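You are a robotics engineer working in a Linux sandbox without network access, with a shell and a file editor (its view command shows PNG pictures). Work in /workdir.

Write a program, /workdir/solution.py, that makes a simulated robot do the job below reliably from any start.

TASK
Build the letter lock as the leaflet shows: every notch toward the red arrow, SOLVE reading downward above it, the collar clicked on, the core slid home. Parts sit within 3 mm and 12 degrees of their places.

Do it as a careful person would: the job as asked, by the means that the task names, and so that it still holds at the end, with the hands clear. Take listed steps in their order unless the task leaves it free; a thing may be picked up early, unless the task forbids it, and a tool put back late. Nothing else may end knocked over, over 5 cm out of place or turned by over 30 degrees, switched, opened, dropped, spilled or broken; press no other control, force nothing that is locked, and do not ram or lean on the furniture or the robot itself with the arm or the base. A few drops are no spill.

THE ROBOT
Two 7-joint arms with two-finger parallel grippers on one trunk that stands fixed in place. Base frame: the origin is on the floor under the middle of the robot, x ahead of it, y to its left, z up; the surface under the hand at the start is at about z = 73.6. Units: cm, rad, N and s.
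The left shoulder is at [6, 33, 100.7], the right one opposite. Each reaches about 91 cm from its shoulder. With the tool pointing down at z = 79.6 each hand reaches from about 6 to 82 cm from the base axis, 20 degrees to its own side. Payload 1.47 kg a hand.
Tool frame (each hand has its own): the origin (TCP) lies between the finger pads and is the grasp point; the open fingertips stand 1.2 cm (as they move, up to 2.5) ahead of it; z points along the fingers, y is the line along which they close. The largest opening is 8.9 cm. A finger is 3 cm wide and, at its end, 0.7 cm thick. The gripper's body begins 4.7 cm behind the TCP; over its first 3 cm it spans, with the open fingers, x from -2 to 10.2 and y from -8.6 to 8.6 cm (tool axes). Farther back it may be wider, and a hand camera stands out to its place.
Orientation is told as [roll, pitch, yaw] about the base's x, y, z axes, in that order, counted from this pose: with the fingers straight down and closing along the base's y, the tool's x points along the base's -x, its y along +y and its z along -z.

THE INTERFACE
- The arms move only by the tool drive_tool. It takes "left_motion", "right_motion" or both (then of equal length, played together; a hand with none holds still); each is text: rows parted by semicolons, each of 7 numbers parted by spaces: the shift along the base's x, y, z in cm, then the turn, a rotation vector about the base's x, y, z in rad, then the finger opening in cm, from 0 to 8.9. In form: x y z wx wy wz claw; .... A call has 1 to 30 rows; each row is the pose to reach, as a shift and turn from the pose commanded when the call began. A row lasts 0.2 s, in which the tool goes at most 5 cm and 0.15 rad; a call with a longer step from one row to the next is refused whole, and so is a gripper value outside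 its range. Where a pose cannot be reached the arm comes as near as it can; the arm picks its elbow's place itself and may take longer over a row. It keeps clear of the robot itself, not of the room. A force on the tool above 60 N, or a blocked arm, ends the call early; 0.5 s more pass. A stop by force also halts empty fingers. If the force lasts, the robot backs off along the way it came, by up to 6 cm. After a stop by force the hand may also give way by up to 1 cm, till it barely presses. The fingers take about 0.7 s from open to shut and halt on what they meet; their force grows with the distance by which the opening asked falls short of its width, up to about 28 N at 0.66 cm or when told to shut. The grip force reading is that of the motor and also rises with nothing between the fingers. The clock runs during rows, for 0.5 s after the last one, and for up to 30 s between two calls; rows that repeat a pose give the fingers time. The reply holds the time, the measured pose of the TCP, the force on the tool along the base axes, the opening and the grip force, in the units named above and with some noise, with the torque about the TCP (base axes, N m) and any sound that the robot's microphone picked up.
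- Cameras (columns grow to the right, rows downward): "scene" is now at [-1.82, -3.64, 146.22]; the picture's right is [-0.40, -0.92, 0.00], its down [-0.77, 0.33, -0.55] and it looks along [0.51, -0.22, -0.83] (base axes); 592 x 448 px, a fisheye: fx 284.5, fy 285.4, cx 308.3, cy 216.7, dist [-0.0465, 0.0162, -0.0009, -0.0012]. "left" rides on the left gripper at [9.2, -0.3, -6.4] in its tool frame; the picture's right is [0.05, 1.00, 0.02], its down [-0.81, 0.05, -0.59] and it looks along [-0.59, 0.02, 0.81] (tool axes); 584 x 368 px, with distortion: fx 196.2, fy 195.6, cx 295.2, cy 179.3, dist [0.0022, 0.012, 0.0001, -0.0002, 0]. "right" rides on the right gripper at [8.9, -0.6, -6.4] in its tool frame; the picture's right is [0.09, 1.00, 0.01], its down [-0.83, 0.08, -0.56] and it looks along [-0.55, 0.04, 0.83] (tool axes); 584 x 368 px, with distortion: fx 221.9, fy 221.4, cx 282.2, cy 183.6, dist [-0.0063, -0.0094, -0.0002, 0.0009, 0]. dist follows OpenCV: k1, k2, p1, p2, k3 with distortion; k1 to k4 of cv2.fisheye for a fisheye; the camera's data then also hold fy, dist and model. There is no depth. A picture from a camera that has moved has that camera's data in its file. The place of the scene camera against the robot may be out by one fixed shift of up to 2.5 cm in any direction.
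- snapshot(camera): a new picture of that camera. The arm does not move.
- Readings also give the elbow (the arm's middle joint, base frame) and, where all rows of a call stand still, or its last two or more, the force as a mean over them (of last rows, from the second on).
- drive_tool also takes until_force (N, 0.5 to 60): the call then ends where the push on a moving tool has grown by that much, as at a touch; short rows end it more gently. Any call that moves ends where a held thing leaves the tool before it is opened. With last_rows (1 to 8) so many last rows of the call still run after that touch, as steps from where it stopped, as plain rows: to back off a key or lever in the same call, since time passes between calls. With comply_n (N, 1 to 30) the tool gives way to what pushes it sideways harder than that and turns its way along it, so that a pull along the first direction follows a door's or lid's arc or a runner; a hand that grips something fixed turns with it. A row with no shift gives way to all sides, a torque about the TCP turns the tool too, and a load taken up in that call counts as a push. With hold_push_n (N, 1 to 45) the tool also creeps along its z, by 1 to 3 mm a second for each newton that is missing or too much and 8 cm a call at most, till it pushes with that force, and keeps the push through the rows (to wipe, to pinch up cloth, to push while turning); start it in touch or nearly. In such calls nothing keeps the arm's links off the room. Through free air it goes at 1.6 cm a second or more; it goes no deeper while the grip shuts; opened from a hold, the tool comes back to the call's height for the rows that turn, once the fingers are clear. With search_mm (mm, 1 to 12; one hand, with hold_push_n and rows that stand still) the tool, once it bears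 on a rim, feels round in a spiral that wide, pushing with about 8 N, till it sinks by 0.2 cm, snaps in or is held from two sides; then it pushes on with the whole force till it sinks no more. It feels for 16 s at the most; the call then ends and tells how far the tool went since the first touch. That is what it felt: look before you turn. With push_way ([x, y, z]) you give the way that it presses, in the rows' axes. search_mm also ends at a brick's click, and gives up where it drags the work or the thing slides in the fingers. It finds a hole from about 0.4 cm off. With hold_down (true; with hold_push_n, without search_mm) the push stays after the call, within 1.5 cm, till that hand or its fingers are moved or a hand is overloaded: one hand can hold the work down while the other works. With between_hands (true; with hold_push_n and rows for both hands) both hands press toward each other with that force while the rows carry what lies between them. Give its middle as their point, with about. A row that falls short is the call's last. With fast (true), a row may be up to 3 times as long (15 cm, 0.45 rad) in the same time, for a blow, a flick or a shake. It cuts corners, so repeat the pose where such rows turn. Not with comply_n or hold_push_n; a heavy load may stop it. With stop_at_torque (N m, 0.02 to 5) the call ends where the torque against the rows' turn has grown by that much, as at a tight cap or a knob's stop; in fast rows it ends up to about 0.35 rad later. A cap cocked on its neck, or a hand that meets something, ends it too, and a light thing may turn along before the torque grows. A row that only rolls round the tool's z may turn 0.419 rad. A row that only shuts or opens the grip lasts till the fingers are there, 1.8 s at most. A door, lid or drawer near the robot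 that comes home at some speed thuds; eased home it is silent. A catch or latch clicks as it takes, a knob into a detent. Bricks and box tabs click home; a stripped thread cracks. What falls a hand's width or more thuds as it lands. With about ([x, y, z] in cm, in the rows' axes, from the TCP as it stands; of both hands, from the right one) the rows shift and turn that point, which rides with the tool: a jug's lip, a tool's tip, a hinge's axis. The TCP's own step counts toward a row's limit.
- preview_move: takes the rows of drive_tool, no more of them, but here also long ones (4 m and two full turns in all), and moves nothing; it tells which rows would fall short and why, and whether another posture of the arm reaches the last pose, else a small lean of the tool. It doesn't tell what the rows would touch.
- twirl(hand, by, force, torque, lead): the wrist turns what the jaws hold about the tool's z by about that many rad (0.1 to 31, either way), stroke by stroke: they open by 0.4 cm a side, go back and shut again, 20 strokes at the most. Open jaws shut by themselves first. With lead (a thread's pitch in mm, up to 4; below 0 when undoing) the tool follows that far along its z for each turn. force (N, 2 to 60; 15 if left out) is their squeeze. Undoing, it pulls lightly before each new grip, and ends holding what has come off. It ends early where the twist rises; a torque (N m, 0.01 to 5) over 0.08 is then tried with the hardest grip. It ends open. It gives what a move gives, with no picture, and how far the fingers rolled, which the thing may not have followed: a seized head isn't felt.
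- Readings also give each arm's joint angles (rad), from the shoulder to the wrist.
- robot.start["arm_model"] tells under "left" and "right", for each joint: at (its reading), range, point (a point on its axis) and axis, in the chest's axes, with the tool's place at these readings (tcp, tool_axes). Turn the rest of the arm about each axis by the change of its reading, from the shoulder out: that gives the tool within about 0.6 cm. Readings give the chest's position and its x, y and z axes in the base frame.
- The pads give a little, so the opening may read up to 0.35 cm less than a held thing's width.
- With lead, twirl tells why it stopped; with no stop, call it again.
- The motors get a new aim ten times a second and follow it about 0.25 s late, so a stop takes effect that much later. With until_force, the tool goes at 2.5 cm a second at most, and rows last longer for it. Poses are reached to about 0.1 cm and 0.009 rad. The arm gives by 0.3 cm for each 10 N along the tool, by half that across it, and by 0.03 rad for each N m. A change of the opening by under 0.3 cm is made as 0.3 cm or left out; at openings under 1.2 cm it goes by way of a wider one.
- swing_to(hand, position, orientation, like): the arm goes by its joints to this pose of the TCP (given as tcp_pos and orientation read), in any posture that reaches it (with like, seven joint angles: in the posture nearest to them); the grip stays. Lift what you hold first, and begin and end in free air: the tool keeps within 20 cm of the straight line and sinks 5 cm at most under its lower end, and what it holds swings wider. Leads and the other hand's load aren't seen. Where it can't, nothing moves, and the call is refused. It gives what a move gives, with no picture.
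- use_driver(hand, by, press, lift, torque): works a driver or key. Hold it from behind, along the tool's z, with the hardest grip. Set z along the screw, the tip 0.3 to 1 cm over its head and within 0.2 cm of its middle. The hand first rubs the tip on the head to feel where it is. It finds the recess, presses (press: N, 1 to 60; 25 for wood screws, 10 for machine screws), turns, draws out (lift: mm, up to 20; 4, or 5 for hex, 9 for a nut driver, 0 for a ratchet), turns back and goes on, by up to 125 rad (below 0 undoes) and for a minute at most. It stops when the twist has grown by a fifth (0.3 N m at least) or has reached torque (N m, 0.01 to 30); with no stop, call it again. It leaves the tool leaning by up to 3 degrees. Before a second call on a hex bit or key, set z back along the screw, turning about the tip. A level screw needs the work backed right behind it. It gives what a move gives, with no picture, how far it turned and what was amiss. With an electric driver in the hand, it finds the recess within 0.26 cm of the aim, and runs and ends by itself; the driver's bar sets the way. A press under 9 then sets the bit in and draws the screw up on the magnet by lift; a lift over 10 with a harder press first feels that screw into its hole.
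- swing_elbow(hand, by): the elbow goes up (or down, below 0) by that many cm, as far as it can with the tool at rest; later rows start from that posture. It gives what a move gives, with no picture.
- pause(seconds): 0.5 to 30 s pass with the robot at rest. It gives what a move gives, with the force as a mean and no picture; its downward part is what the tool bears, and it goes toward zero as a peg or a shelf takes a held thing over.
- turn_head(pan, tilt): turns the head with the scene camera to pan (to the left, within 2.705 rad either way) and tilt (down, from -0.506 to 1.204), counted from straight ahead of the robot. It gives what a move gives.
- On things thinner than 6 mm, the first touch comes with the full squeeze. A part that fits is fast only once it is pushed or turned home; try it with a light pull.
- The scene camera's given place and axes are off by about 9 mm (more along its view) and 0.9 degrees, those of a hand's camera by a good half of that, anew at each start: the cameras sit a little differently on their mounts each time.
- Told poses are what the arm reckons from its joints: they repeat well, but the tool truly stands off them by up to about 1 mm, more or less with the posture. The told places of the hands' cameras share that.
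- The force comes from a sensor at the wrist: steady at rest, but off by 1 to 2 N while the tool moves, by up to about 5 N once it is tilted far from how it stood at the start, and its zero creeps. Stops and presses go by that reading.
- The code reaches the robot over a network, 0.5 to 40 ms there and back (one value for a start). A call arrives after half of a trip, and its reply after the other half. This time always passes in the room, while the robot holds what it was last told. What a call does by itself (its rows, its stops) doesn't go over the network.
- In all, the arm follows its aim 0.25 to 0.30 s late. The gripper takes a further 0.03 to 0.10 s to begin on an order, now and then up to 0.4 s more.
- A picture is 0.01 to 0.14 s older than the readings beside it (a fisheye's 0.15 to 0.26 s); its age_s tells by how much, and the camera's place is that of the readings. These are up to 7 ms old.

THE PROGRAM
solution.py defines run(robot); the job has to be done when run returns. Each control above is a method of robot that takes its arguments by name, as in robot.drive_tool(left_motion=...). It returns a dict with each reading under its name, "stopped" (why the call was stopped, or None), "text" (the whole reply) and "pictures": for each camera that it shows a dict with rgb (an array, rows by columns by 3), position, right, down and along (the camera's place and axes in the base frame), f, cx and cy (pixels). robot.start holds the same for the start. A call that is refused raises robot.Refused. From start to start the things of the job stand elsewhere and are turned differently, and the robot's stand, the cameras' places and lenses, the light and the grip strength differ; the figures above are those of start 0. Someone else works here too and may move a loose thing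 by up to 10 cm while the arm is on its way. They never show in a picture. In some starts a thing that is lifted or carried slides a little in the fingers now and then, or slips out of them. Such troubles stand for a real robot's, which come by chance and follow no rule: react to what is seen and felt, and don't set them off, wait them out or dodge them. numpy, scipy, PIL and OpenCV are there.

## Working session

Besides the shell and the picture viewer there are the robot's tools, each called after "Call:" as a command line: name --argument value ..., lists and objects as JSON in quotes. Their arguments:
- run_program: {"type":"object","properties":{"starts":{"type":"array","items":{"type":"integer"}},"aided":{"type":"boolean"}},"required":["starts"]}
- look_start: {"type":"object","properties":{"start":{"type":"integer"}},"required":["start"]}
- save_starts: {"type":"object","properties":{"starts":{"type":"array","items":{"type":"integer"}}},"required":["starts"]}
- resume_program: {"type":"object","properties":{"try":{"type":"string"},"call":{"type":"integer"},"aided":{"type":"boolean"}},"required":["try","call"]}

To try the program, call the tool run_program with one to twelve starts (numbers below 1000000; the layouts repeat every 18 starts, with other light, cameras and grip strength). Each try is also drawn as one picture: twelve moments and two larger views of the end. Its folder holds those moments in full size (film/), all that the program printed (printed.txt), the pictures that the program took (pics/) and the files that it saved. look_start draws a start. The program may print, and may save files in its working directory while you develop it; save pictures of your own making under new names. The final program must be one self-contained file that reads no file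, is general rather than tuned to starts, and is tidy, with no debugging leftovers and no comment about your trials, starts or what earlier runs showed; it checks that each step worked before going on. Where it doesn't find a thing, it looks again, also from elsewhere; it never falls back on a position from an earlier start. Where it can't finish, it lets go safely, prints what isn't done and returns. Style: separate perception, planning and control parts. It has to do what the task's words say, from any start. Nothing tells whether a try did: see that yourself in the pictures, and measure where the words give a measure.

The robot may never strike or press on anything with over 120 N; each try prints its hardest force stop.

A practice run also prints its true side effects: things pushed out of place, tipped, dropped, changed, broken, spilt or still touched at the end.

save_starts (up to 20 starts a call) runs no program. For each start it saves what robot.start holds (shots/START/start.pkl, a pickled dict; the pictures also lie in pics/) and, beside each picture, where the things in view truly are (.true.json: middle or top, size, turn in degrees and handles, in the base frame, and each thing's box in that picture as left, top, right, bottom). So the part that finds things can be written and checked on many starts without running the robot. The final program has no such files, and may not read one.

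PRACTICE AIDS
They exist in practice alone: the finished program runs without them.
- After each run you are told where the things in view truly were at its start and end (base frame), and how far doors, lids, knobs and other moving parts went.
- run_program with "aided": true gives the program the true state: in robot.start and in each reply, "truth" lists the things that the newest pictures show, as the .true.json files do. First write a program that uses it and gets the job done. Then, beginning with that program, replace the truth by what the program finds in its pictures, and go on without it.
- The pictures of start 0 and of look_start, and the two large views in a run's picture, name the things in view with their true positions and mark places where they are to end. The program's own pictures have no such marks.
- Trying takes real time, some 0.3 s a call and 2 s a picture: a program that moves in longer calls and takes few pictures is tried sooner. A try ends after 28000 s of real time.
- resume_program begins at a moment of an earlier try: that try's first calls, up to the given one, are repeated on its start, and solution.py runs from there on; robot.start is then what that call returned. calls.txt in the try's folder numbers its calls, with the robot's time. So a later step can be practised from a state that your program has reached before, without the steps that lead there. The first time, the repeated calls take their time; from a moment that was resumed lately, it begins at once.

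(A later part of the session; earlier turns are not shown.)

```bash
cd /workdir && sed -n 28,540p solution.py
```

```text
    """A step did not work out."""


# ======================================================================================
# Geometry
# ======================================================================================

def turn(vector):
    return Rotation.from_rotvec(vector).as_matrix()


def about_z(angle):
    return turn([0.0, 0.0, angle])


def heading(angle):
    return np.array([np.cos(angle), np.sin(angle), 0.0])


def wrap(angle, period=2 * np.pi):
    return (angle + period / 2) % period - period / 2


def unit(vectors):
    return vectors / np.maximum(np.linalg.norm(vectors, axis=-1, keepdims=True), 1e-9)


class Pose:
    """A rigid placement: the origin p and the axes R (as columns)."""

    def __init__(self, p=(0, 0, 0), R=None):
        self.p = np.array(p, float)
        self.R = np.eye(3) if R is None else R

    def __matmul__(self, other):
        return Pose(self.outward(other.p), self.R @ other.R)

    def inverse(self):
        return Pose(-self.p @ self.R, self.R.T)

    def outward(self, points):
        return np.asarray(points) @ self.R.T + self.p

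    def inward(self, points):
        return (np.asarray(points) - self.p) @ self.R

    def shifted(self, shift):
        return Pose(self.p + shift, self.R)

    def raised(self, height):
        return self.shifted(height * UP)

    def spun(self, angle):
        return Pose(self.p, self.R @ about_z(angle))

    def nudged(self, twist):
        """This pose after a small shift and turn, both given in its own axes."""
        return self @ Pose(twist[:3], turn(twist[3:]))

    def angle_to(self, other):
        return Rotation.from_matrix(self.R.T @ other.R).magnitude()

    def distance_to(self, other):
        return np.linalg.norm(self.p - other.p)

    @property
    def twist(self):
        return np.r_[self.p, Rotation.from_matrix(self.R).as_rotvec()]

    @property
    def yaw(self):
        return np.arctan2(self.R[1, 0] - self.R[0, 1], self.R[0, 0] + self.R[1, 1])

    @property
    def tilt(self):
        return np.arccos(np.clip(self.R[2, 2], -1, 1))


FINGERS_DOWN = np.diag([-1.0, 1.0, -1.0])


def tool_axes(yaw, lean=0.0, roll=0.0):
    """The tool's axes.  The camera looks toward yaw; a lean above 0 lowers the camera."""
    return Rotation.from_euler("xyz", [roll, -lean, yaw]).as_matrix() @ FINGERS_DOWN


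def tool_angles(axes):
    roll, pitch, yaw = Rotation.from_matrix(axes @ FINGERS_DOWN).as_euler("xyz")
    return np.array([yaw, -pitch, roll])


def tool_pose(reading, hand):
    roll, pitch, yaw = reading[f"{hand}_orientation"]
    return Pose(reading[f"{hand}_tcp_pos"], tool_axes(yaw, -pitch, roll))


# ======================================================================================
# Shapes.  Each stands on its origin, with x toward its notch or mark; one factor, found
# from the pictures, scales the whole kit.
# ======================================================================================

class Prism:
    """An outline (counterclockwise) with holes (clockwise), drawn out along z."""

    CELL = 0.025

    def __init__(self, outlines, bottom, top, spacing=0.2):
        self.outlines, self.bottom, self.top, self.spacing = outlines, bottom, top, spacing
        corners = np.vstack(outlines)
        self.low, self.high = np.r_[corners.min(0), bottom], np.r_[corners.max(0), top]
        self.cell = max(self.CELL, np.ptp(corners, axis=0).max() / 400)
        self.solid = np.zeros((np.ptp(corners, axis=0) / self.cell + 2).astype(int)[::-1], np.uint8)
        cv2.fillPoly(self.solid, [np.rint((o - self.low[:2]) / self.cell).astype(np.int32)
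                                  for o in outlines], 1)

    def edges(self):
        """Rows of point, tangent (as long as its piece of edge), both face normals, roundness."""
        def spots(length):
            count = max(1, round(length / self.spacing))
            return [((i + 0.5) / count, 1 / count) for i in range(count)]

        rows, height = [], self.top - self.bottom
        for outline in self.outlines:
            corners = np.c_[outline, np.full(len(outline), self.bottom)]
            sides = np.roll(corners, -1, 0) - corners
            normals = unit(np.cross(sides, UP))
            previous = np.roll(normals, 1, 0)
            for corner, side, normal, before in zip(corners, sides, normals, previous):
                for at, share in spots(np.linalg.norm(side)):
                    point = corner + at * side
                    rows.append([*(point + height * UP), *(share * side), *normal, *UP, 0])
                    if height:
                        rows.append([*point, *(share * side), *normal, *-UP, 0])
                for at, share in spots(height) if height else ():
                    rows.append([*(corner + at * height * UP), *(share * height * UP),
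                                 *normal, *before, normal @ before > 0.95])
        return rows

    def hides(self, points, eye):
        """Which of the points cannot be seen from the eye because of this prism."""
        rays = unit(eye - points) + 1e-9
        ends = np.stack([(self.low - points) / rays, (self.high - points) / rays])
        enter = np.maximum(ends.min(0).max(1), 0.12)
        leave = np.minimum(ends.max(0).min(1), np.linalg.norm(eye - points, axis=1))
        hidden = enter < leave
        if hidden.any():
            along = np.linspace(enter[hidden], leave[hidden], 24)[..., None]
            inside = points[hidden] + along * rays[hidden]
            cells = np.rint((inside - self.low) / self.cell).astype(int)
            hidden[hidden] = self.solid[cells[..., 1], cells[..., 0]].any(0)
        return hidden


class Shape:
    """A rigid thing made of prisms, with points sampled along its edges."""

    def __init__(self, name, prisms, sides=0):
        self.name, self.prisms, self.sides = name, prisms, sides
        self.height = max(prism.top for prism in prisms)
        self.radius = max(np.linalg.norm(np.vstack(p.outlines), axis=1).max() for p in prisms)
        self.width = 2 * max(prism.high[0] if sides else prism.high[1] for prism in prisms)
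        tables = [np.array(prism.edges(), float) for prism in prisms]
        table = np.vstack(tables)
        self.points, self.tangents = table[:, 0:3], table[:, 3:6]
        self.faces, self.round = table[:, 6:12].reshape(-1, 2, 3), table[:, 12] > 0
        self.owner = np.repeat(np.arange(len(prisms)), [len(t) for t in tables])

    def visible(self, eye):
        """The indices of the edge points that show from the eye (given in the shape's frame)."""
        facing = (np.einsum("nfk,nk->nf", self.faces, eye - self.points) > 0).sum(1)
        shown = np.flatnonzero(np.where(self.round, facing == 1, facing > 0))
        for i, prism in enumerate(self.prisms):
            grazing = self.round[shown] & (self.owner[shown] == i)
            lift = np.where(grazing, 0.05, 0.02)[:, None] * unit(self.faces[shown].sum(1))
            shown = shown[~prism.hides(self.points[shown] + lift, eye)]
        return shown


def arc(radius, first, last):
    angles = np.radians(np.linspace(first, last, int(abs(last - first) / 7.5) + 2))
    return radius * np.c_[np.cos(angles), np.sin(angles)]


def circle(radius):
    return arc(radius, 0, 360)[:-1]


def hexagon(across):
    angles = SIXTH * (np.arange(6) + 0.5)
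    return across / np.sqrt(3) * np.c_[np.cos(angles), np.sin(angles)]


def rectangle(x0, x1, y0, y1):
    return np.array([[x0, y0], [x1, y0], [x1, y1], [x0, y1]], float)


def arrow(tip, foot, half_width, level):
    return Prism([np.array([[tip, 0], [foot, half_width], [foot, -half_width]])], level, level)


def bore(keyed):
    """The hole of a part that goes on the post: a notch in front and maybe a key behind."""
    if keyed:
        back = [arc(1.565, 15, 164), arc(1.265, 164, 196), arc(1.565, 196, 345)]
    else:
        back = [arc(1.57, 15, 345)]
    return np.vstack([arc(2.04, -15, 15), *back])[::-1]


def split_tube(outer, inner, front, back):
    half = np.vstack([arc(outer, front, 180 - back), arc(inner, 180 - back, front)])
    return [half, half[::-1] * [1, -1]]


BASE_TOP, FLANGE_TOP, COLLAR_LEVEL, POST_TOP, LAYER = 2.2, 3.4, 13.62, 14.66, 2.0
POST_RADIUS, SHAFT_RADIUS, SHAFT = 1.5, 1.115, 11.4
BOARD_HALF, BOARD_HEIGHT = np.array([17.0, 42.05]), 1.4
CUP_PLACE = np.array([10.0, -10.5, 0.0])  # the cup that is part of the board

STAND = Shape("stand", [Prism([rectangle(-5.93, 5.93, -6.43, 6.43)], 0.04, 2.03, 0.4),
                        Prism([rectangle(-5.76, 5.76, -6.26, 6.26)], BASE_TOP, BASE_TOP, 0.4),
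                        arrow(3.2, 5.6, 1.14, BASE_TOP),
                        Prism([circle(3.07)], BASE_TOP, FLANGE_TOP - 0.06),
                        Prism(split_tube(POST_RADIUS, 1.21, 14, 22.5), FLANGE_TOP, POST_TOP, 0.3)])
POST = Shape("post", STAND.prisms[2:])
SPACER = Shape("spacer", [Prism([circle(2.695), bore(True)], 0, 0.79)])
TUMBLER = Shape("tumbler", [Prism([hexagon(4.565), bore(False)], 0, 1.15)], sides=6)
RING = Shape("letter ring", [Prism([hexagon(5.69), hexagon(4.72)[::-1]], 0, 1.12)], sides=6)
COLLAR = Shape("collar", [Prism([circle(2.695), bore(True)], 0, 1.2), arrow(2.62, 2.12, 0.33, 1.2)])
CORE = Shape("core", [Prism([circle(SHAFT_RADIUS)], 0, SHAFT, 0.3),
                      Prism([circle(1.59)], SHAFT, 13.08),
                      arrow(1.3, -0.2, 0.6, 13.18),
                      *(Prism([rectangle(1.0, 1.85, -0.21, 0.21)], 0.35 + z, 0.75 + z, 0.4)
                        for z in LAYER * np.arange(len(WORD)))])
CORE_HEAD = Shape("core head", CORE.prisms[1:3])
FLAT_PARTS = (SPACER, TUMBLER, RING, COLLAR)
BOX_RIM = Shape("box", [Prism([rectangle(-14.3, 14.3, -8.4, 8.4)], 0, 0, 0.3)])
BOARD = Shape("board", [Prism([rectangle(-17.0, 17.0, -42.05, 42.05)], -BOARD_HEIGHT, 0, 0.7),
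                        Prism([rectangle(-16.42, 16.42, -41.48, 41.48)], 0, 0, 0.7)])


@dataclass(eq=False)
class Body:
    """A shape at a place.  A flat part's z points up even when it lies upside down."""

    shape: Shape
    pose: Pose
    scale: float
    upside_down: bool = False

    @property
    def height(self):
        return self.shape.height * self.scale

    @property
    def width(self):
        return self.shape.width * self.scale

    @property
    def top(self):
        return self.pose.outward(self.height * UP)

    def at(self, pose):
        return replace(self, pose=pose)

    def outward(self, points):
        return self.pose.outward(np.asarray(points) * self.scale)

    def inward(self, points):
        return self.pose.inward(points) / self.scale

    def hides(self, points, eye):
        points, eye = self.inward(points), self.inward(eye)
        return np.any([prism.hides(points, eye) for prism in self.shape.prisms], axis=0)


def finger_reach(gap):
    """How far the fingertips stand ahead of the TCP at this opening."""
    return np.interp(gap, [0, 2, 3, 4, 5, 6, 7, 8, 8.9],
                     [2.4, 2.45, 2.42, 2.33, 2.19, 2.01, 1.78, 1.48, 1.17])


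# ======================================================================================
# Perception: pictures and model fitting
# ======================================================================================

def sample(image, pixels):
    """The image's values at these (column, row) places; zero outside it."""
    flat = np.asarray(pixels, np.float32).reshape(-1, 2)
    padded = np.pad(flat, ((0, 1024 - len(flat) % 1024), (0, 0))).reshape(-1, 1024, 2)
    values = cv2.remap(image, padded, None, cv2.INTER_LINEAR).reshape(-1, image.shape[2])
    return values[:len(flat)].reshape(*np.shape(pixels)[:-1], image.shape[2])


def edge_maps(image, blur):
    """Edge direction (as a doubled angle) and strength, below 1: raw, and relative to nearby edges.

    The values are squared first, since what a lens blurs is the light itself.
    """
    level, light = cv2.blur(image + 10, (25, 25)), cv2.GaussianBlur((image + 10) ** 2, (0, 0), blur)
    dx, dy = (cv2.Scharr(light, cv2.CV_32F, *d, scale=1 / 64) / level for d in ((1, 0), (0, 1)))
    total = np.ones((1, 3), np.float32)
    xx, yy, xy = (cv2.transform(a * b, total) for a, b in ((dx, dx), (dy, dy), (dx, dy)))
    edges, energy = np.dstack([xx - yy, 2 * xy]), xx + yy + 1e-6
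    nearby = cv2.dilate(energy, np.ones((2 * round(1.5 * blur) + 1,) * 2, np.uint8))
    grain = 1.15 + cv2.transform(level, total) / 190
    return (edges / (energy + 200 * np.sqrt(energy))[..., None],
            edges / (nearby + grain ** 2)[..., None])


def doubled(normals):
    x, y = normals[..., 0], normals[..., 1]
    return np.stack([x * x - y * y, 2 * x * y], -1)


class Picture:
    """One picture with its camera.  mounts holds each camera's correction to its told place."""

    def __init__(self, reading, camera, mounts):
        data = reading["pictures"][camera]
        self.camera, self.mounts = camera, mounts
        self.rgb = np.asarray(data["rgb"], np.float32)
        left, _, right = np.linalg.svd(np.c_[data["right"], data["down"], data["along"]])
        self.told = Pose(data["position"], left @ right)
        self.focal = np.array([data["f"], data.get("fy", data["f"])])
        self.centre = np.array([data["cx"], data["cy"]])
        self.lens = np.asarray(data.get("dist", np.zeros(5)), float)
        self.fisheye = data.get("model") == "fisheye"
        self.hands = [(tool_pose(reading, hand), reading[f"{hand}_finger_gap"]) for hand in HANDS]
        self._edges = None

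    @property
    def pose(self):
        return self.told @ self.mounts[self.camera]

    def project(self, points, pose=None):
        local = (pose or self.pose).inward(points)
        xy = local[..., :2] / np.maximum(local[..., 2:], 1e-3)
        r2, k = (xy ** 2).sum(-1, keepdims=True) + 1e-12, self.lens
        if self.fisheye:
            a2 = np.arctan(np.sqrt(r2)) ** 2
            xy = xy * np.sqrt(a2 / r2) * (1 + a2 * (k[0] + a2 * (k[1] + a2 * (k[2] + a2 * k[3]))))
        else:
            r2, skew = np.minimum(r2, 6.0), k[[3, 2]]
            slant = np.clip(xy @ skew, -0.01, 0.01)[..., None]
            xy = xy * (1 + r2 * (k[0] + r2 * (k[1] + r2 * k[4])) + 2 * slant) + r2 * skew
        return xy * self.focal + self.centre

    def shows(self, points):
        """Which points lie in the frame and are not behind a gripper."""
        pixels = self.project(points)
        shown = np.all((pixels > 3) & (pixels < np.array(self.rgb.shape[1::-1]) - 4), -1)
        for tool, gap in self.hands:
            eye, tip = tool.inward(self.pose.p), finger_reach(gap)
            rays = tool.inward(points) - eye + 1e-9
            blocks = [([-2.2, -8.6, -16.0], [2.2, 8.6, -4.5])]
            for side in (1, -1):
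                pad, back, link = (side * (gap / 2 + out) for out in (0.02, 0.8, 2.4))
                blocks += [([-1.6, pad, -4.5], [1.6, back, tip + 0.05]),
                           ([-1.6, back, -4.5], [1.6, link, tip - 4])]
            for block in blocks:
                first, second = (np.array(block) - eye)[:, None] / rays.reshape(-1, 3)
                enter, leave = np.minimum(first, second).max(1), np.maximum(first, second).min(1)
                shown &= ~((enter < leave) & (leave > 0) & (enter < 1)).reshape(shown.shape)
        return shown

    def colours(self, points):
        return sample(self.rgb, self.project(points))

    def edges_across(self, pixels, normals, raw=False):
        """How well an edge with the given normal shows at each place (about 1 at the most)."""
        if self._edges is None:
            fine = cv2.resize(self.rgb, None, fx=2, fy=2, interpolation=cv2.INTER_LANCZOS4)
            self._edges = [np.int16(32000 * edges) for edges in edge_maps(fine, 1.2)]
        edges = sample(self._edges[0 if raw else 1], 2 * pixels + 0.5)
        return (edges * doubled(normals)).sum(-1) / 32000


class Outline:
    """The edges of a body that one picture should show, and how they move with the body."""

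    def __init__(self, body, picture, around=()):
        eye, shape = picture.pose.p, body.shape
        shown = shape.visible(body.inward(eye))
        shown = shown[picture.shows(body.outward(shape.points[shown]))]
        for other in around:
            shown = shown[~other.hides(body.outward(shape.points[shown]), eye)]
        self.picture, self.model = picture, shape.points[shown]
        points = body.outward(self.model)
        self.pixels, *beside = picture.project(points + 0.01 * np.eye(4, 3, -1)[:, None])
        onward = body.outward(self.model + 0.1 * shape.tangents[shown])
        along = picture.project(onward) - self.pixels
        self.normals = unit(along[:, ::-1] * [1, -1])
        self.weights = np.minimum(10 * np.linalg.norm(along, axis=1), 3.0) / 3
        self.points, self.pull = points, (100 * (beside - self.pixels) * self.normals).sum(-1).T
        self.rates = self.rates_about(body.pose)

    def rates_about(self, frame):
        """Pixels moved across each edge per unit of shift, turn and growth in this frame."""
        arm, along = frame.inward(self.points), self.pull @ frame.R
        return np.c_[along, np.cross(arm, along), (arm * along).sum(1)]

    def profiles(self, offsets, raw=False):
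        places = self.pixels[:, None] + offsets[:, None] * self.normals[:, None]
        return self.picture.edges_across(places, self.normals[:, None], raw)

    def evidence(self):
        return self.picture.edges_across(self.pixels, self.normals)

    def match(self, reach):
        """How far across each model edge the picture's edge lies, and how sure that is."""
        offsets = np.arange(-2 * reach - 1, 2 * reach + 1.01, 0.5)
        strength, clear = self.profiles(offsets, raw=True), self.profiles(offsets)
        before, here, after = strength[:, :-2], strength[:, 1:-1], strength[:, 2:]
        quality = ((here > before) & (here >= after)) * np.maximum(clear[:, 1:-1], 0)
        rows = np.arange(len(quality))
        best = np.argmax(quality * np.exp(-0.5 * (offsets[1:-1] / reach) ** 2), axis=1)
        before, here, after = before[rows, best], here[rows, best], after[rows, best]
        fine = np.clip((after - before) / np.maximum(2 * here - before - after, 1e-6), -1, 1) / 4
        return offsets[best + 1] + fine, self.weights * quality[rows, best]


def evidence(body, pictures, around=()):
    """How much of the body's edges the pictures bear out, and how much they should show."""
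    outlines = [Outline(body, picture, around) for picture in pictures]
    return sum(o.evidence() @ o.weights for o in outlines), sum(o.weights.sum() for o in outlines)


def support(body, pictures, around=()):
    """The share of the body's visible edges that the pictures bear out."""
    found, expected = evidence(body, pictures, around)
    return found / (expected + 2)


def merit(body, pictures, around=()):
    """Like support, but a pose gains nothing by hiding edges."""
    found, expected = evidence(body, pictures, around)
    return found - 0.15 * expected


def changed(body, step):
    return replace(body, pose=body.pose.nudged(step[:6]), scale=body.scale * (1 + step[6]))


def play(across, up=0.0, tilt=0.0, spin=0.0, growth=0.0):
    """How far a fit may move a body, in the body's own axes."""
    return np.array([across, across, up, tilt, tilt, spin, growth])


def search(body, pictures, freedom, around=()):
    """Moves the body, within its freedom, to where most of its edges are borne out."""
    chance = np.random.default_rng(0)
    offsets = np.arange(-14, 14.01, 0.5)
    for spread in (0.6, 0.25):
        outlines = [Outline(body, picture, around) for picture in pictures]
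        rates = np.vstack([o.rates for o in outlines]) * freedom
        if len(rates) < 10:
            break
        table = np.vstack([np.maximum(o.profiles(offsets), -0.2) * o.weights[:, None]
                           for o in outlines])
        some = chance.permutation(len(rates))[:300]
        rates, table = rates[some], table[some].astype(np.float32)
        best, cloud = np.zeros(7), spread ** 2 * np.eye(7)
        for blur in (3.0, 2.0, 1.0, 0.5):
            soft = np.pad(cv2.GaussianBlur(table, (13, 1), blur), ((0, 0), (1, 1)))
            steps = np.vstack([np.zeros(7), best, chance.multivariate_normal(best, cloud, 500)])
            cells = np.clip(np.rint(2 * steps @ rates.T) + soft.shape[1] // 2, 0, soft.shape[1] - 1)
            score = soft[np.arange(len(rates)), cells.astype(int)].sum(1)
            order = np.argsort(-score * np.exp(-0.02 * (steps ** 2).sum(1)))
            best, cloud = steps[order[0]], np.cov(steps[order[:25]].T) + 1e-4 * np.eye(7)
        body = changed(body, best * freedom)
    return body


def robust_step(rates, gaps, sure, reach, moved):
    """The step that best closes the gaps, heedless of outliers and loath to stray far."""
    step = np.zeros(len(moved))
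    for _ in range(4):
        weights = sure / (1 + ((gaps - rates @ step) / (0.7 * reach)) ** 2) ** 2
        step = np.linalg.solve(rates.T * weights @ rates + np.eye(len(moved)),
                               weights * gaps @ rates - moved)
    return step


def refine(body, pictures, freedom, around=()):
    """Settles the body on the nearest edges, to a fraction of a pixel."""
    moved = np.zeros(7)
    for reach in (1.5, 1.0, 0.7):
        outlines = [Outline(body, picture, around) for picture in pictures]
        rates = np.vstack([o.rates for o in outlines]) * freedom
        step = robust_step(rates, *np.hstack([o.match(reach) for o in outlines]), reach, moved)
        moved += step
        body = changed(body, step * freedom)
    return body


def fit(body, pictures, freedom, around=()):
    return refine(search(body, pictures, freedom, around), pictures, freedom, around)


class PlanView:
    """The pictures laid onto a piece of a plane: x runs down the rows, y along the columns."""

    def __init__(self, pictures, plane, half, per_cm):
        self.plane, self.per_cm, self.half = plane, per_cm, np.ceil(half)
        x, y = (np.arange(-h, h) + 0.5 for h in self.half)
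        grid = plane.outward(np.stack(np.meshgrid(x, y, [0.0], indexing="ij"), -1)[:, :, 0])
        self.size, self.layers = (len(x) * per_cm, len(y) * per_cm), []
        for picture in pictures:
            rays = picture.pose.p - grid
            detail = np.maximum(rays @ plane.R[:, 2], 0) / np.linalg.norm(rays, axis=-1) ** 3
            weight = 1000 * detail * picture.shows(grid)
            if weight.any():
```

```bash
cd /workdir && sed -n 540,965p solution.py
```

```text
            if weight.any():
                self.layers.append((picture.rgb, np.clip(picture.project(grid), -1e4, 1e4), weight))

    def enlarged(self, coarse):
        return cv2.resize(coarse.astype(np.float32), self.size[::-1])

    def blend(self, feature):
        """The mean of a feature over the pictures, where near and square-on ones count most."""
        total, weights = 0 * feature(np.ones((*self.size, 3), np.float32)), 1e-3
        for rgb, pixels, weight in self.layers:
            image = cv2.remap(rgb, self.enlarged(pixels), None, cv2.INTER_CUBIC,
                              borderMode=cv2.BORDER_REPLICATE)
            weight = self.enlarged(weight)[..., None]
            total, weights = total + weight * feature(np.maximum(image, 0)), weights + weight
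        return total / weights

    def scan(self, image, stencil, spins, count=1, scale=1.0):
        """The best places, as (score, pose), for a stencil: its points and values at a spin."""
        scores = []
        for spin in spins:
            points, values = stencil(spin)
            cells = np.rint((points @ about_z(spin).T)[:, :2] * scale * self.per_cm).astype(int)
            middle = np.abs(cells).max(0)
            kernel = np.zeros((*(2 * middle + 1), image.shape[2]), np.float32)
            np.add.at(kernel, tuple((cells + middle).T), values)
            scores.append(sum(cv2.filter2D(image[..., i], -1, kernel[..., i],
                                           borderType=cv2.BORDER_REPLICATE)
                              for i in range(image.shape[2])))
        best, which = np.max(scores, axis=0), np.argmax(scores, axis=0)
        return [(best[cell], self.plane @ Pose([*(np.add(cell, 0.5) / self.per_cm - self.half), 0],
                                               about_z(spins[which[cell]])))
                for cell in peaks(best, 3 * self.per_cm, count)]


def peaks(scores, apart, count):
    """The cells of the highest local maxima."""
    cells = np.argwhere(scores == cv2.dilate(scores, np.ones((apart, apart), np.uint8)))
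    return [tuple(cell) for cell in cells[np.argsort(-scores[tuple(cells.T)])[:count]]]


def greenness(image):
    return np.clip(np.log((image[..., 1:2] + 12) / (image[..., :1] + 12)), -0.4, 0.4)


def blueness(image):
    return np.log((image[..., 2:] + 12) / (image[..., :1] + 12))


def patch_stencil(inner, outer):
    """Weighs a rectangle (x0, x1, y0, y1) against what lies round it within a larger one."""
    x, y = (v.ravel() for v in np.meshgrid(np.arange(*outer[:2], 0.3), np.arange(*outer[2:], 0.3)))
    inside = (x > inner[0]) & (x < inner[1]) & (y > inner[2]) & (y < inner[3])
    values = inside / inside.sum() - ~inside / (~inside).sum()
    return lambda spin: (np.c_[x, y, 0 * x], values[:, None])


def nearest(pictures, body, count):
    """The pictures that show the body best."""
    points = body.outward(body.shape.points[::len(body.shape.points) // 25])
    return sorted(pictures, key=lambda picture: picture.shows(points) @ (
        -1 / ((points - picture.pose.p) ** 2).sum(1)))[:count]


def best_of(bodies, pictures, around=()):
    return max(bodies, key=lambda body: support(body, pictures, around))


def best_first(entries):
    return sorted(entries, key=lambda entry: -entry[0])


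def find_board(pictures, level):
    """The green board, roughly, if its top lies near this level."""
    view = PlanView(pictures, Pose([52, 0, level]), (50, 90), 1)
    image, found = view.blend(greenness), []
    for scale in (0.9, 0.95, 1.0):
        x, y = BOARD_HALF * scale - 0.4
        stencil = patch_stencil((-x, x, -y, y), (-x - 4, x + 4, -y - 4, y + 4))
        score, pose = view.scan(image, stencil, np.radians(np.arange(-40, 41, 1.5)))[0]
        found.append((score, Body(BOARD, pose, scale)))
    score, board = best_first(found)[0]
    return board if score > 0.15 else None


def find_stand(pictures, board):
    """The stand, roughly: the one large patch on the board that is not green."""
    view = PlanView(pictures, board.pose.raised(1.5), BOARD_HALF * board.scale + 1, 2)
    stencil = patch_stencil((-6, 6, -6, 6), (-8.5, 8.5, -8.5, 8.5))
    pose = view.scan(-view.blend(greenness), stencil, np.radians(np.arange(0, 90, 4)))[0][1]
    stand = Body(STAND, pose.raised(-1.5), board.scale)
    trials = []
    for quarter in range(4):
        turned = stand.at(stand.pose.spun(quarter * np.pi / 2))
        fits = [(search(turned, [picture], play(1.3, 1.0, 0.01, 0.12)), picture)
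                for picture in nearest(pictures, stand, 4)]
        trials.append((sum(support(body, [picture]) for body, picture in fits), fits[0][0]))
    pose = best_first(trials)[0][1].pose
    return stand.at(Pose([*pose.p[:2], board.pose.p[2]], about_z(pose.yaw)))


def match_from_afar(body, outline, reach):
    """Like Outline.match, where the edges are too far off to be told apart one by one."""
    picture = outline.picture
    found = search(body, [picture], reach * play(0.15, 0.12, 0.001, 0.05 / body.shape.radius))
    pixels = picture.project(found.outward(outline.model))
    return (((pixels - outline.pixels) * outline.normals).sum(1),
            outline.weights * np.maximum(picture.edges_across(pixels, outline.normals), 0))


def calibrate(bodies, pictures, reaches):
    """Fits bodies that stand level on the board together with the places of the hand cameras.

    The unknowns are both cameras' mounts, the height and scale that the bodies share, each
    body's place and turn, and a slight error of each picture.
    """
    mounts = pictures[0].mounts
    first_body, first_picture = 14, 14 + 3 * len(bodies)
    freedom = np.r_[np.tile([0.4] * 3 + [0.008] * 3, 2), 1.0, 0.03,
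                    np.tile([1.0, 1.0, 0.1], len(bodies)),
                    np.tile([0.03] * 3 + [0.001] * 3, len(pictures))]
    for reach in reaches:
        rates, matches = [], []
        for (i, body), (j, picture) in product(enumerate(bodies), enumerate(pictures)):
            edges = Outline(body, picture)
            if edges.weights.sum() < 25:
                continue
            matches.append(edges.match(reach) if reach < 3 else match_from_afar(body, edges, reach))
            rows = np.zeros((len(edges.model), len(freedom)))
            of_camera = -edges.rates_about(picture.pose)[:, :6]
            for start, block in ((6 * HANDS.index(picture.camera), of_camera),
                                 (12, edges.rates[:, [2, 6]]),
                                 (first_body + 3 * i, edges.rates[:, [0, 1, 5]]),
                                 (first_picture + 6 * j, of_camera)):
                rows[:, start:start + block.shape[1]] = block
            rates.append(rows * freedom)
        rates, moved = np.vstack(rates), np.zeros(len(freedom))
        moved[:12] = np.concatenate([mounts[hand].twist for hand in HANDS])
        step = freedom * robust_step(rates, *np.hstack(matches), reach, moved / freedom)
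        for hand, twist in zip(HANDS, step[:12].reshape(2, 6)):
            mounts[hand] = mounts[hand].nudged(twist)
        (rise, growth), moves = step[12:first_body], step[first_body:first_picture].reshape(-1, 3)
        bodies = [changed(body, np.array([x, y, rise, 0, 0, spin, growth]))
                  for body, (x, y, spin) in zip(bodies, moves)]
    return bodies


def edginess(image):
    return edge_maps(image, 1.0)[1]


def rim_stencil(shape):
    """Weighs the edges of the shape's top face."""
    top = shape.points[:, 2] > shape.height - 0.01
    shares = np.linalg.norm(shape.tangents[top], axis=1, keepdims=True)
    normals = shape.faces[top, 0]
    return lambda spin: (shape.points[top],
                         doubled((normals @ about_z(spin).T)[:, 1::-1]) * shares / shares.sum())


def resting_planes(board):
    """Where a part can lie: on the board, on the table, or aslant on the board's edge."""
    half, drop = BOARD_HALF * board.scale, BOARD_HEIGHT * board.scale
    planes = [(board.pose, half + 3.5), (board.pose.raised(-drop), half + 16)]
    for quarter, slope in product(range(4), (0.3, 0.39, 0.48, 0.57)):
        out, along = np.roll(half, quarter)
        edge = board.pose.spun(quarter * np.pi / 2) @ Pose([out, 0, 0], turn([0, slope, 0]))
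        planes.append((edge @ Pose([drop / np.sin(slope) - 2.6, 0, 0]), np.array([4.0, along + 4])))
    return planes


def loose_play(body, tilt=0.15):
    """A part that lies level can only be off within its plane."""
    return play(0.25, 0.3, tilt, 0.12) if body.pose.tilt > 0.1 else play(0.25, 0.03, 0.003, 0.12)


def orient(body, pictures, around=()):
    """Turns the body to where its notch, or its row of pegs, shows."""
    if body.shape is RING:
        return body
    spins = np.linspace(0, 2 * np.pi, body.shape.sides or 48, endpoint=False)
    return max((body.at(body.pose.spun(spin)) for spin in spins),
               key=lambda turned: merit(turned, pictures, around))


def greyness(body, pictures, board):
    """How blue against red the part's top is, with the felt beside it to cancel the colour cast."""
    top = body.outward(np.insert(circle(2.3), 2, body.shape.height, axis=1))
    felt = board.outward([(x, y, 0) for x in range(-15, 16, 2) for y in range(-39, 40, 2)])

    def tint(picture, points):
        colours = picture.colours(points[picture.shows(points)]) + 5
        return np.median(np.log(colours[:, 2] / colours[:, 0]))

    return np.mean([tint(view, top) - tint(view, felt) for view in nearest(pictures, body, 3)
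                    if view.shows(top).any() and view.shows(felt).any()] or [-np.inf])


def rim_hints(shapes, pictures, scale, planes, centre, radius):
    """Bodies on these planes whose rims seem to show; near the centre, if a radius is given."""
    hints, heights = [], {round(2.6 * shape.height) / 2.6 for shape in shapes}
    for (plane, half), height in product(planes, heights):
        low, high = -half, half
        if radius:
            middle = plane.inward(centre)[:2]
            low = np.maximum(low, middle - radius - 3.5)
            high = np.minimum(high, middle + radius + 3.5)
        if np.any(high - low < 7):
            continue
        tops = plane @ Pose([*(low + high) / 2, height * scale])
        view = PlanView(pictures, tops, (high - low) / 2, 7)
        edges = view.blend(edginess)
        for shape in (shape for shape in shapes if abs(shape.height - height) < 0.2):
            spins = np.arange(0, SIXTH, 0.105) if shape.sides else [0.0]
            hints += [(score, Body(shape, pose @ Pose(-height * scale * UP), scale))
                      for score, pose in view.scan(edges, rim_stencil(shape), spins, 16, scale)
                      if score > 0.17]
    return [body for score, body in hints
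            if not any(score < 0.7 * rival and other.pose.distance_to(body.pose) < 2
                       for rival, other in hints)]


def lies_flat(body, board):
    return body.pose.tilt < 0.1 and board.inward(body.pose.p)[2] < 0.6


def fit_propped(body, pictures, around):
    """Fits a part that may lie on or lean against something, at any slope."""
    tops = [Pose(body.top, turn(0.35 * heading(i * SIXTH)) @ body.pose.R) for i in range(6)]
    guesses = [body.at(top @ Pose(-body.height * UP)) for top in tops]
    fits = [fit(guess, pictures, play(0.4, 0.4, 0.2, 0.15), around) for guess in guesses]
    return fit(best_of(fits, pictures, around), pictures, play(0.25, 0.3, 0.15, 0.12), around)


def find_parts(shapes, pictures, board, around, centre=None, radius=None):
    """The flat parts of these shapes that the pictures show, within the radius if one is given.

    A part counts as propped up only if that fits much better than lying on a resting plane,
    and a ring goes before the tumbler whose outline it shows on its inside.
    """
    found = []
    aslant = [(board.pose.raised(1.2), BOARD_HALF + 5), (board.pose.raised(-0.8), BOARD_HALF + 12)]
    for planes, propped in ((resting_planes(board), False), (aslant, True)):
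        for hint in rim_hints(shapes, pictures, board.scale, planes, centre, radius):
            if propped and any(share > 0.55 and body.pose.distance_to(hint.pose) < 2
                               for _, share, body, _ in found):
                continue
            views = nearest(pictures, hint, 5)
            if propped:
                body = fit_propped(hint, views, around)
            else:
                body = fit(hint, views, loose_play(hint), around)
            if lies_flat(body, board) == (lies_flat(hint, board) and not propped):
                share = support(body, views, around) * (0.8 if propped else 1)
                odds = 1.3 if body.shape is RING else 1
                odds *= 0.8 if propped and body.pose.tilt < 0.12 else 1
                found.append((odds * share, share, body, views))
    parts = []
    for _, share, body, views in best_first(found):
        apart = all(np.linalg.norm((body.top - other.top)[:2]) > 1.8 for other in parts)
        if apart and share > 0.9 * SEEN:
            parts.append(refine(orient(body, views, around), views, loose_play(body), around))
    return parts


def find_again(part, pictures, board, around):
    """Whatever fits best of the part as it is and the like parts found close to it."""
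    others = find_parts([part.shape], pictures, board, around, part.pose.p, 2.0)
    close = [other for other in others if other.pose.distance_to(part.pose) < 3]
    return best_of([part, *close], pictures, around)


def column_votes(picture, feet, radius, height):
    """How well both sides of an upright column show, for each of these places of its foot."""
    bearing, dip = np.meshgrid(np.arange(-3.4, 3.4, 0.0025), np.arange(0, 1.5, 0.015))
    rays = np.dstack([np.cos(bearing), np.sin(bearing), -np.tan(dip)])
    pixels = picture.project(picture.pose.p + rays)
    normals = unit(np.gradient(pixels, axis=0)[..., ::-1] * [1, -1])
    summed = np.cumsum(picture.edges_across(pixels, normals), axis=0, dtype=np.float32)[..., None]
    x, y, z = np.moveaxis(feet - picture.pose.p, -1, 0)
    distance = np.hypot(x, y) + 1e-3
    top, foot = (np.clip(np.arctan2(-z - level, distance), 0, 1.45) / 0.015
                 for level in (height, 0))
    sides = [(np.arctan2(y, x) + side * radius / distance + 3.4) / 0.0025 for side in (1, -1)]
    votes = [sample(summed, np.dstack([side, foot])) - sample(summed, np.dstack([side, top]))
             for side in sides]
    return np.clip(np.array(votes)[..., 0] / (foot - top + 5), 0, None).prod(0) ** 0.5


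def standing_hints(pictures, board):
    """Poses in which the core might stand upright, on the board or beside it."""
    half = BOARD_HALF * board.scale
    x, y = np.meshgrid(*(np.arange(-h - 14, h + 14, 0.125) for h in half))
    beside = (np.abs(x) > half[0]) | (np.abs(y) > half[1])
    feet = board.pose.outward(np.dstack([x, y, -BOARD_HEIGHT * board.scale * beside]))
    votes = sum(column_votes(picture, feet, SHAFT_RADIUS * board.scale, SHAFT * board.scale)
                for picture in pictures)
    return [Pose(feet[cell]) for cell in peaks(votes, 16, 6)]


def ruddiness(image):
    """How much redder narrow things are than what lies round them."""
    red = cv2.blur(np.maximum(np.log((image[..., 0] + 5) / (image[..., 1] + 5)), 0.2), (3, 3))
    disc = cv2.getStructuringElement(cv2.MORPH_ELLIPSE, (15, 15))
    return np.minimum(cv2.morphologyEx(red, cv2.MORPH_TOPHAT, disc), 0.25)[..., None]


def toppled_hints(pictures, board, leaflet):
    """Poses in which the core might lie, or lean from the board's edge against the leaflet."""
    planes = [(board.pose.raised(height), BOARD_HALF + 14) for height in (0.0, 1.3, 2.6)]
    edge = Pose(board.outward([BOARD_HALF[0] + 0.6, 0, -0.6]), board.pose.R)
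    middle = Pose([6, board.pose.inward(leaflet.p)[1], 0])
    planes += [(edge @ Pose(R=turn([0, -slope, 0])) @ middle, (14, 26))
               for slope in (0.4, 0.6, 0.8, 1.0)]
    stencil, found = patch_stencil((-6.3, 6.3, -1, 1), (-9, 9, -3, 3)), []
    for plane, half in planes:
        view = PlanView(pictures, plane, half, 3)
        found += view.scan(view.blend(ruddiness), stencil, np.radians(np.arange(0, 180, 5)), 3)
    lying = Pose([-CORE.height / 2 * board.scale, 0, 0], turn([0, np.pi / 2, 0]))
    return [pose.spun(spin) @ lying for _, pose in best_first(found)[:4] for spin in (0, np.pi)]


def find_core(hints, freedom, pictures, stand):
    """The core at whichever of these rough poses the pictures bear out."""
    for pose in hints:
        core = Body(CORE, pose, stand.scale)
        views = nearest(pictures, core, 4)
        core = fit(core, views, freedom, [stand])
        if core.pose.distance_to(stand.pose) > 5 and support(core, views, [stand]) > SEEN / 2:
            core = fit(orient(core, views[:3], [stand]), views, loose_play(core), [stand])
            head = replace(core, shape=CORE_HEAD)
            if all(support(body, views, [stand]) > SEEN for body in (core, head)):
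                return core
    return None


def find_leaflet(pictures, board):
    """The middle of the leaflet's lower edge, behind the board, with x pointing backward."""
    behind = Pose([BOARD_HALF[0] * board.scale + 14, 0, 0.5 - BOARD_HEIGHT])
    view = PlanView(pictures, board.pose @ behind, (13, 45), 2)
    x, y = np.meshgrid([-1.5, -1, -0.5, 0.5, 1, 1.5], np.arange(-20.5, 20.5, 0.25))
    stencil = np.c_[x.ravel(), y.ravel(), 0 * x.ravel()], np.sign(x).reshape(-1, 1)
    spins = np.radians(np.arange(-24, 25, 1))
    return view.scan(view.blend(blueness), lambda spin: stencil, spins)[0][1].raised(-0.5)


def find_box(pictures, board):
    """The middle of the rim of the cardboard box beside the board."""
    beside = Pose([22, BOARD_HALF[1] * board.scale + 16, 5.5])
    view = PlanView(pictures, board.pose @ beside, (28, 20), 3)
    edges = view.blend(edginess)
    return best_first(view.scan(edges, rim_stencil(BOX_RIM), [0.0], 1, scale)[0]
                      for scale in (0.94, 0.97, 1.0, 1.03, 1.06))[0][1]


# The letters as pen strokes (0.1 mm), in their order round a ring: counterclockwise from its x.
GLYPHS = {"A": [[(-17, -46), (-8, 46), (8, 46), (17, -46)], [(-12, -27), (12, -27)]],
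          "E": [[(13, 43), (-12, 43), (-12, -43), (14, -43)], [(-12, 1), (11, 1)]],
          "L": [[(-7, 49), (-7, -47)], [(-7, -44), (17, -44)]],
          "O": [[(-8, 43), (-15, 33), (-15, -33), (-8, -43), (8, -43),
                 (15, -33), (15, 33), (8, 43), (-8, 43)]],
          "S": [[(16, 28), (11, 42), (-11, 42), (-16, 20),
                 (16, -14), (14, -42), (-12, -42), (-15, -21)]],
          "V": [[(-17, 46), (-5, -45), (5, -45), (17, 46)]]}


def glyph(letter):
    """The letter's ink on the middle of a ring's face, in cells of 0.2 mm."""
    strokes = [np.int32(line) * np.int32([1, -1]) + np.int32([66, 51]) for line in GLYPHS[letter]]
    ink = cv2.polylines(np.zeros((103, 133), np.float32), strokes, False, 1, 16)
    return cv2.resize(np.pad(ink, ((9, 9), (0, 0))), (66, 60), interpolation=cv2.INTER_AREA)


def letter_scores(ring, picture, around=()):
    """For each face of the ring, how likely each letter is; larger matches count more."""
    across, up = np.meshgrid(np.linspace(-0.55, 0.55, 56), np.linspace(0.47, -0.47, 48))
    patch = np.dstack([np.full_like(up, RING.width / 2), across, up + RING.height / 2])
    scores = np.zeros((6, 6))
    for face in range(6):
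        points = ring.outward(patch @ about_z(face * SIXTH).T)
        corners = points[::47, ::55].reshape(-1, 3)
        sides = picture.project(corners[1:3]) - picture.project(corners[0])
        area = np.linalg.det(sides)
        if (area < 15 or not picture.shows(corners).all()
                or any(body.hides(corners, picture.pose.p).any() for body in around)):
            continue
        grey = picture.colours(points).mean(-1)
        ink = 1 - grey / (grey[:, np.r_[:7, -7:0]].mean(1, keepdims=True) + 1)
        cells_away = np.arange(-15, 16)
        pixels_away = np.dstack(np.meshgrid(cells_away / 55, cells_away / 47)) @ sides
        blur = np.exp(-(pixels_away ** 2).sum(-1))
        for i, letter in enumerate(GLYPHS):
            model = cv2.filter2D(glyph(letter), -1, blur, borderType=cv2.BORDER_CONSTANT)
            likeness = np.clip(cv2.matchTemplate(model, ink, cv2.TM_CCOEFF_NORMED).max(), 0, 0.999)
            scores[face, i] = -area / 50 * np.log(1 - likeness ** 2)
    return scores


def read_ring(ring, pictures, around=(), margin=0.0):
    """The ring with its x turned to the first letter, and which way up it is.

    What was known of it stands unless the letters speak against that by the margin.
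    """
    totals = []
    for pose in (ring.pose, ring.pose @ Pose(ring.height * UP, turn([np.pi, 0, 0]))):
        scores = sum(letter_scores(ring.at(pose), picture, around) for picture in pictures)
        totals.append([np.trace(np.roll(scores, -face, axis=0)) for face in range(6)])
    totals = np.array(totals) + margin * (np.arange(6) == 0)
    totals[int(ring.upside_down)] += 0.3
    flipped, face = np.unravel_index(totals.argmax(), totals.shape)
    pose = ring.pose.spun((-face if flipped else face) * SIXTH)
    return replace(ring, pose=pose, upside_down=bool(flipped))


def read_collar(collar, pictures):
    """The collar: upside down if its red arrow does not show, unless glare may hide that."""
    top = collar.outward(np.insert(circle(2.3), 2, COLLAR.height, axis=1))
    marks, glare = [0.0], True
    for picture in (picture for picture in pictures if picture.shows(top)[0]):
        colours = picture.colours(top)
        redness = np.log((colours[:, 0] + 5) / (colours[:, 1] + 5))
        marks.append(redness[[-2, -1, 0, 1, 2]].max() - np.median(redness))
        glare &= np.median(colours.min(1)) > 240
    unmarked = max(marks) < 0.12 and (collar.upside_down or not glare)
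    return replace(collar, upside_down=bool(unmarked))
```

```bash
cd /workdir && sed -n 138,316p src/50_planner.py; cat dev/lint.py
```

```text
    def can_work(self, hand, first, last, gap, blocks):
        """Whether the hand can come to the first pose from above and go straight on to the last."""
        chain, path = self.arms[hand].chain, [first, *stroke(first, last)]
        blocked = any(clearance(hand_balls(tool, gap), blocks) < 0 for tool in path[::-1])
        if blocked or chain.posture(last) is None:
            return False
        for gate in self.gates(hand, first, gap):
            joints, whole = chain.posture(gate), stroke(gate, first) + path
            postures = joints is not None and chain.track(whole, joints, 0.1)
            if postures and self.room(hand, zip(whole, postures), gap, blocks).min() >= 0:
                return True
        return False

    def strain(self, hand, tool):
        """How awkward a pose is: the arm stretched or cramped, the wrist wound up or tilted."""
        chain = self.arms[hand].chain
        reach = np.linalg.norm(tool.outward(WRIST) - chain.points[1])
        return ((max(reach - 52, 34 - reach, 0) / 12) ** 2 + (chain.wrist_turn(tool) / 2.7) ** 6
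                + 2 * (1 + tool.R[2, 2]))

    def can_pick(self, pick, spare):
        """spare is the room for the gripper's body; the fingers get a quarter of it sideways."""
        blocks = self.blocks(pick.hand, pick.part) + post_blocks(self.bench)
        balls = hand_balls(pick.tool, pick.opening)
        swayed = np.vstack([balls + [*(spare / 4 * heading(i * SIXTH)), 0] for i in range(6)])
        return (not self.bench.covered(pick.part)
                and clearance(balls[balls[:, 3] > 1], blocks) >= spare
                and clearance(swayed, blocks) >= 0
                and self.can_work(pick.hand, pick.hover, pick.tool, pick.opening, blocks))

    def can_mount(self, pick, step):
        """The camera has to see the post and a ring's letters; a ring must not be let fall."""
        level = release_level(pick.part, pick.held_by, step.level)
        first, last = (step.pose(self.bench.stand, z) @ pick.held_by for z in (ABOVE_POST, level))
        least_lean, most_slide = (-0.35, 0.55) if step.shape is RING else (-0.9, 5.5)
        blocks = self.blocks(pick.hand, pick.part)
        return (not pick.part.upside_down
                and least_lean < tool_angles(first.R)[1] < 0.7 and level - step.level < most_slide
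                and self.can_work(pick.hand, first, last, pick.opening, blocks))

    def style_cost(self, part, lean, offset, step):
        """Upright grips and short slides are best.  Parts that lie on something go first."""
        cost = (4 if part.shape.sides else 7) * abs(lean)
        if step:
            slide = release_level(part, grip(part, 0, lean, offset), step.level) - step.level
            cost += (4 if part.shape is RING else 0.1) * slide
        return cost + (8 * part.upside_down - 10 * (self.bench.level_of(part) > 0.35))

    def costed_picks(self, part, step):
        yaws = np.linspace(0, 2 * np.pi, part.shape.sides or 24, endpoint=False) + np.pi / 2
        for lean, offset in grip_styles(part.shape):
            style_cost = self.style_cost(part, lean, offset, step)
            for hand, yaw in product(HANDS, yaws):
                pick = Pick(part, hand, grip(part, yaw, lean, offset))
                cost = style_cost + self.strain(hand, pick.tool)
                if step:
                    cost += self.strain(hand, step.pose(self.bench.stand, POST_TOP) @ pick.held_by)
                cost += 3 * sum(old.hand == hand and old.held_by.angle_to(pick.held_by) < 0.3
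                                for old in self.tried)
                if cost < 25 + 5 * part.upside_down:
                    yield cost, pick

    def ranked_picks(self, parts, step=None, spread=1.3):
        """All ways to take one of the parts (and to mount it, given the step), easiest first."""
        options = [option for part in parts for option in self.costed_picks(part, step)]
        options.sort(key=lambda option: option[0])
        return [replace(pick, spread=spread) for _, pick in options]

    def direct_pick(self, parts, step, spare=1.0, spread=1.3):
        """The easiest way to take one of the parts and mount it, or turn it over; or None."""
        for pick in self.ranked_picks(parts, step, spread):
            if self.can_pick(pick, spare) and (pick.turns_over or self.can_mount(pick, step)):
                return pick
        return None

    def free_spots(self, pick):
        """Spots on the board with room for the part, the roomiest and handiest first."""
        depth, length = (6, 30) if pick.turns_over else (12, 36)
        spots = self.bench.board.outward([(x, y, 0) for x in range(-depth, min(depth + 1, 10), 3)
                                          for y in range(-length, length + 1, 3)])
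        room = np.min([block.distance(spots + UP) for block in thing_blocks(self.bench)], axis=0)
        remoteness = np.hypot(spots[:, 0] - 44, (spots[:, 1] - 8 * SIDE[pick.hand]) / 2)
        return [spots[i] for i in np.argsort(remoteness / 4 - np.minimum(room, 8)) if room[i] > 4.5]

    def stopover(self, pick, step=None):
        """The same grip with the part on a free spot that is handy for the step, or None."""
        wanted_next = step and pick.part.shape is step.shape and not pick.turns_over
        for spot in self.free_spots(pick)[:15 if wanted_next else 60]:
            laid = [pick.set_down(Pose(spot, about_z(yaw))) for yaw in np.arange(12) * SIXTH / 2]
            laid.sort(key=lambda option: self.strain(pick.hand, option.tool))
            for option in laid[:6 if wanted_next else 12]:
                if (self.can_pick(option, 0.1 if pick.turns_over else 0.5)
                        and (not wanted_next or self.direct_pick([option.part], step))):
                    return option
        return None

    def neighbours(self, parts):
        """The other loose parts that lie close to these or to the stand, the closest first."""
        def distance(other):
            return min(other.pose.distance_to(thing.pose) for thing in (self.bench.stand, *parts))

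        others = (other for other in self.bench.loose if other not in parts)
        return sorted((other for other in others if distance(other) < 13), key=distance)

    def next_pick(self, step):
        """A pick that mounts a part, or else brings it, or what is in its way, to a better spot."""
        parts = self.bench.lying(step.shape)
        if not parts:
            raise Trouble(f"no {step.shape.name} can be found")
        on_post = [part for part in parts if self.bench.threaded(part.at(part.pose.raised(-1)))]
        parts = on_post or parts
        groups = [parts, *([other] for other in self.neighbours(parts))]
        for group, (spare, spread) in product(groups, self.MARGINS):
            direct = group is parts and self.direct_pick(parts, step, spare, spread)
            if direct:
                return direct
            picks = self.ranked_picks(group, spread=spread)
            for pick in islice((pick for pick in picks if self.can_pick(pick, spare)), 3):
                if self.stopover(pick, step):
                    return pick
        raise Trouble(f"no {step.shape.name} can be reached")

    def post_view(self, step):
        """A pick of nothing above the post, from which the hand's camera looks down on it."""
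        above = step.pose(self.bench.stand, ABOVE_POST + step.shape.height)
        return self.ranked_picks([Body(SPACER, above, self.bench.scale)])[0]

    def gates(self, hand, tool, gap, load=None):
        """Poses above this one that are high enough to swing to and from."""
        rise = max(self.bench.stand.top[2] + 3.2 - lowest(hand_balls(tool, gap, load)), 0)
        inward = unit((self.arms[hand].chain.points[0] - tool.p) * [1, 1, 0])
        return [tool.shifted(pull * inward + (rise + more) * UP)
                for pull, more in ((0, 0), (0, 4), (5, 0), (-5, 2), (6, 5), (11, 2), (14, 8))]

    def roomy(self, arm, postures, wanted):
        """Whether a way has the room that is wanted, or at least as much as its ends have."""
        blocks = self.blocks(arm.hand) + post_blocks(self.bench)
        room = self.room(arm.hand, postures, arm.gap, blocks, arm.load)
        return room.min() >= min(wanted, room[0] - 0.1, room[-1] - 0.1)

    def straight(self, arm, start, joints, end, wanted):
        """The posture in which a straight way ends, or None if it cannot be gone."""
        path = [start, *stroke(start, end, 2.0)]
        postures = joints is not None and arm.chain.track(path, joints)
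        return postures[-1] if postures and self.roomy(arm, zip(path, postures), wanted) else None

    def can_swing(self, arm, first, last, wanted):
        postures = np.linspace(first, last, int(np.abs(last - first).sum() / 0.08) + 2)
        path = [arm.chain.forward(joints)[0] for joints in postures]
        places = np.array([tool.p for tool in path])
        line = np.linspace(places[0], places[-1], 20)
        astray = np.linalg.norm(places[:, None] - line, axis=-1).min(1).max()
        return (astray < 18 and places[:, 2].min() > line[:, 2].min() - 4
                and self.roomy(arm, zip(path, postures), wanted))

    def route(self, hand, goal):
        """Legs to the goal, each a pose with the posture to swing to, or None to go straight."""
        arm = self.arms[hand]
        if (arm.aim.distance_to(goal) < 6 and arm.aim.angle_to(goal) < 0.4
                and self.straight(arm, arm.aim, arm.joints, goal, 1.0) is not None):
            return [(goal, None)]
        for spare in (1.0, 0.0):
            exits = [(gate, self.straight(arm, arm.aim, arm.joints, gate, spare))
                     for gate in self.gates(hand, arm.aim, arm.gap, arm.load)]
            entries = [(gate, arm.chain.posture(gate))
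                       for gate in self.gates(hand, goal, arm.gap, arm.load)]
            exits = [leg for leg in exits if leg[1] is not None]
            entries = [leg for leg in entries if self.straight(arm, *leg, goal, spare) is not None]
            for between, (i, j) in product(([], [rest_leg(arm, self.bench.board)]),
                                           sorted(np.ndindex(len(exits), len(entries)), key=sum)):
                legs = [exits[i], *between, entries[j]]
                if all(self.can_swing(arm, first[1], last[1], spare + 1.5)
                       for first, last in zip(legs, legs[1:])):
                    return [(exits[i][0], None), *legs[1:], (goal, None)]
        raise Trouble(f"there is no free way for the {hand} hand")


def rest_leg(arm, board=None):
import ast,collections,re
s=open('/tmp/final.py').read(); t=ast.parse(s)
words=collections.Counter(n.id if isinstance(n,ast.Name) else n.attr for n in ast.walk(t) if isinstance(n,(ast.Name,ast.Attribute)) and isinstance(n.ctx,ast.Load))
for n in ast.walk(t):
    if isinstance(n,(ast.FunctionDef,ast.ClassDef)) and not words[n.name] and not n.name.startswith('__'): print('unused def',n.name)
    if isinstance(n,(ast.Name,ast.Attribute)) and isinstance(n.ctx,ast.Store) and not words[getattr(n,'id',None) or n.attr] and getattr(n,'id','')!='_': print('unused name',getattr(n,'id',None) or n.attr,n.lineno)
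    if isinstance(n,ast.alias) and not words[n.asname or n.name]: print('unused import',n.name)
    if isinstance(n,ast.FunctionDef):
        L={m.id for m in ast.walk(n) if isinstance(m,ast.Name) and isinstance(m.ctx,ast.Load)}
        for m in ast.walk(n):
            if isinstance(m,ast.Name) and isinstance(m.ctx,ast.Store) and m.id not in L and m.id!='_': print('unused local',n.name,m.id)
        for a in n.args.args:
            if a.arg not in L: print('unused arg',n.name,a.arg)
import builtins,symtable
def walk(tb):
    yield tb
    for c in tb.get_children(): yield from walk(c)
top=symtable.symtable(s,'f','exec'); G={x.get_name() for x in top.get_symbols() if x.is_assigned() or x.is_imported() or x.is_namespace()}
for tb in walk(top):
    for x in tb.get_symbols():
        if x.is_global() and x.get_name() not in G and not hasattr(builtins,x.get_name()): print('UNDEFINED',x.get_name(),tb.get_name())
```

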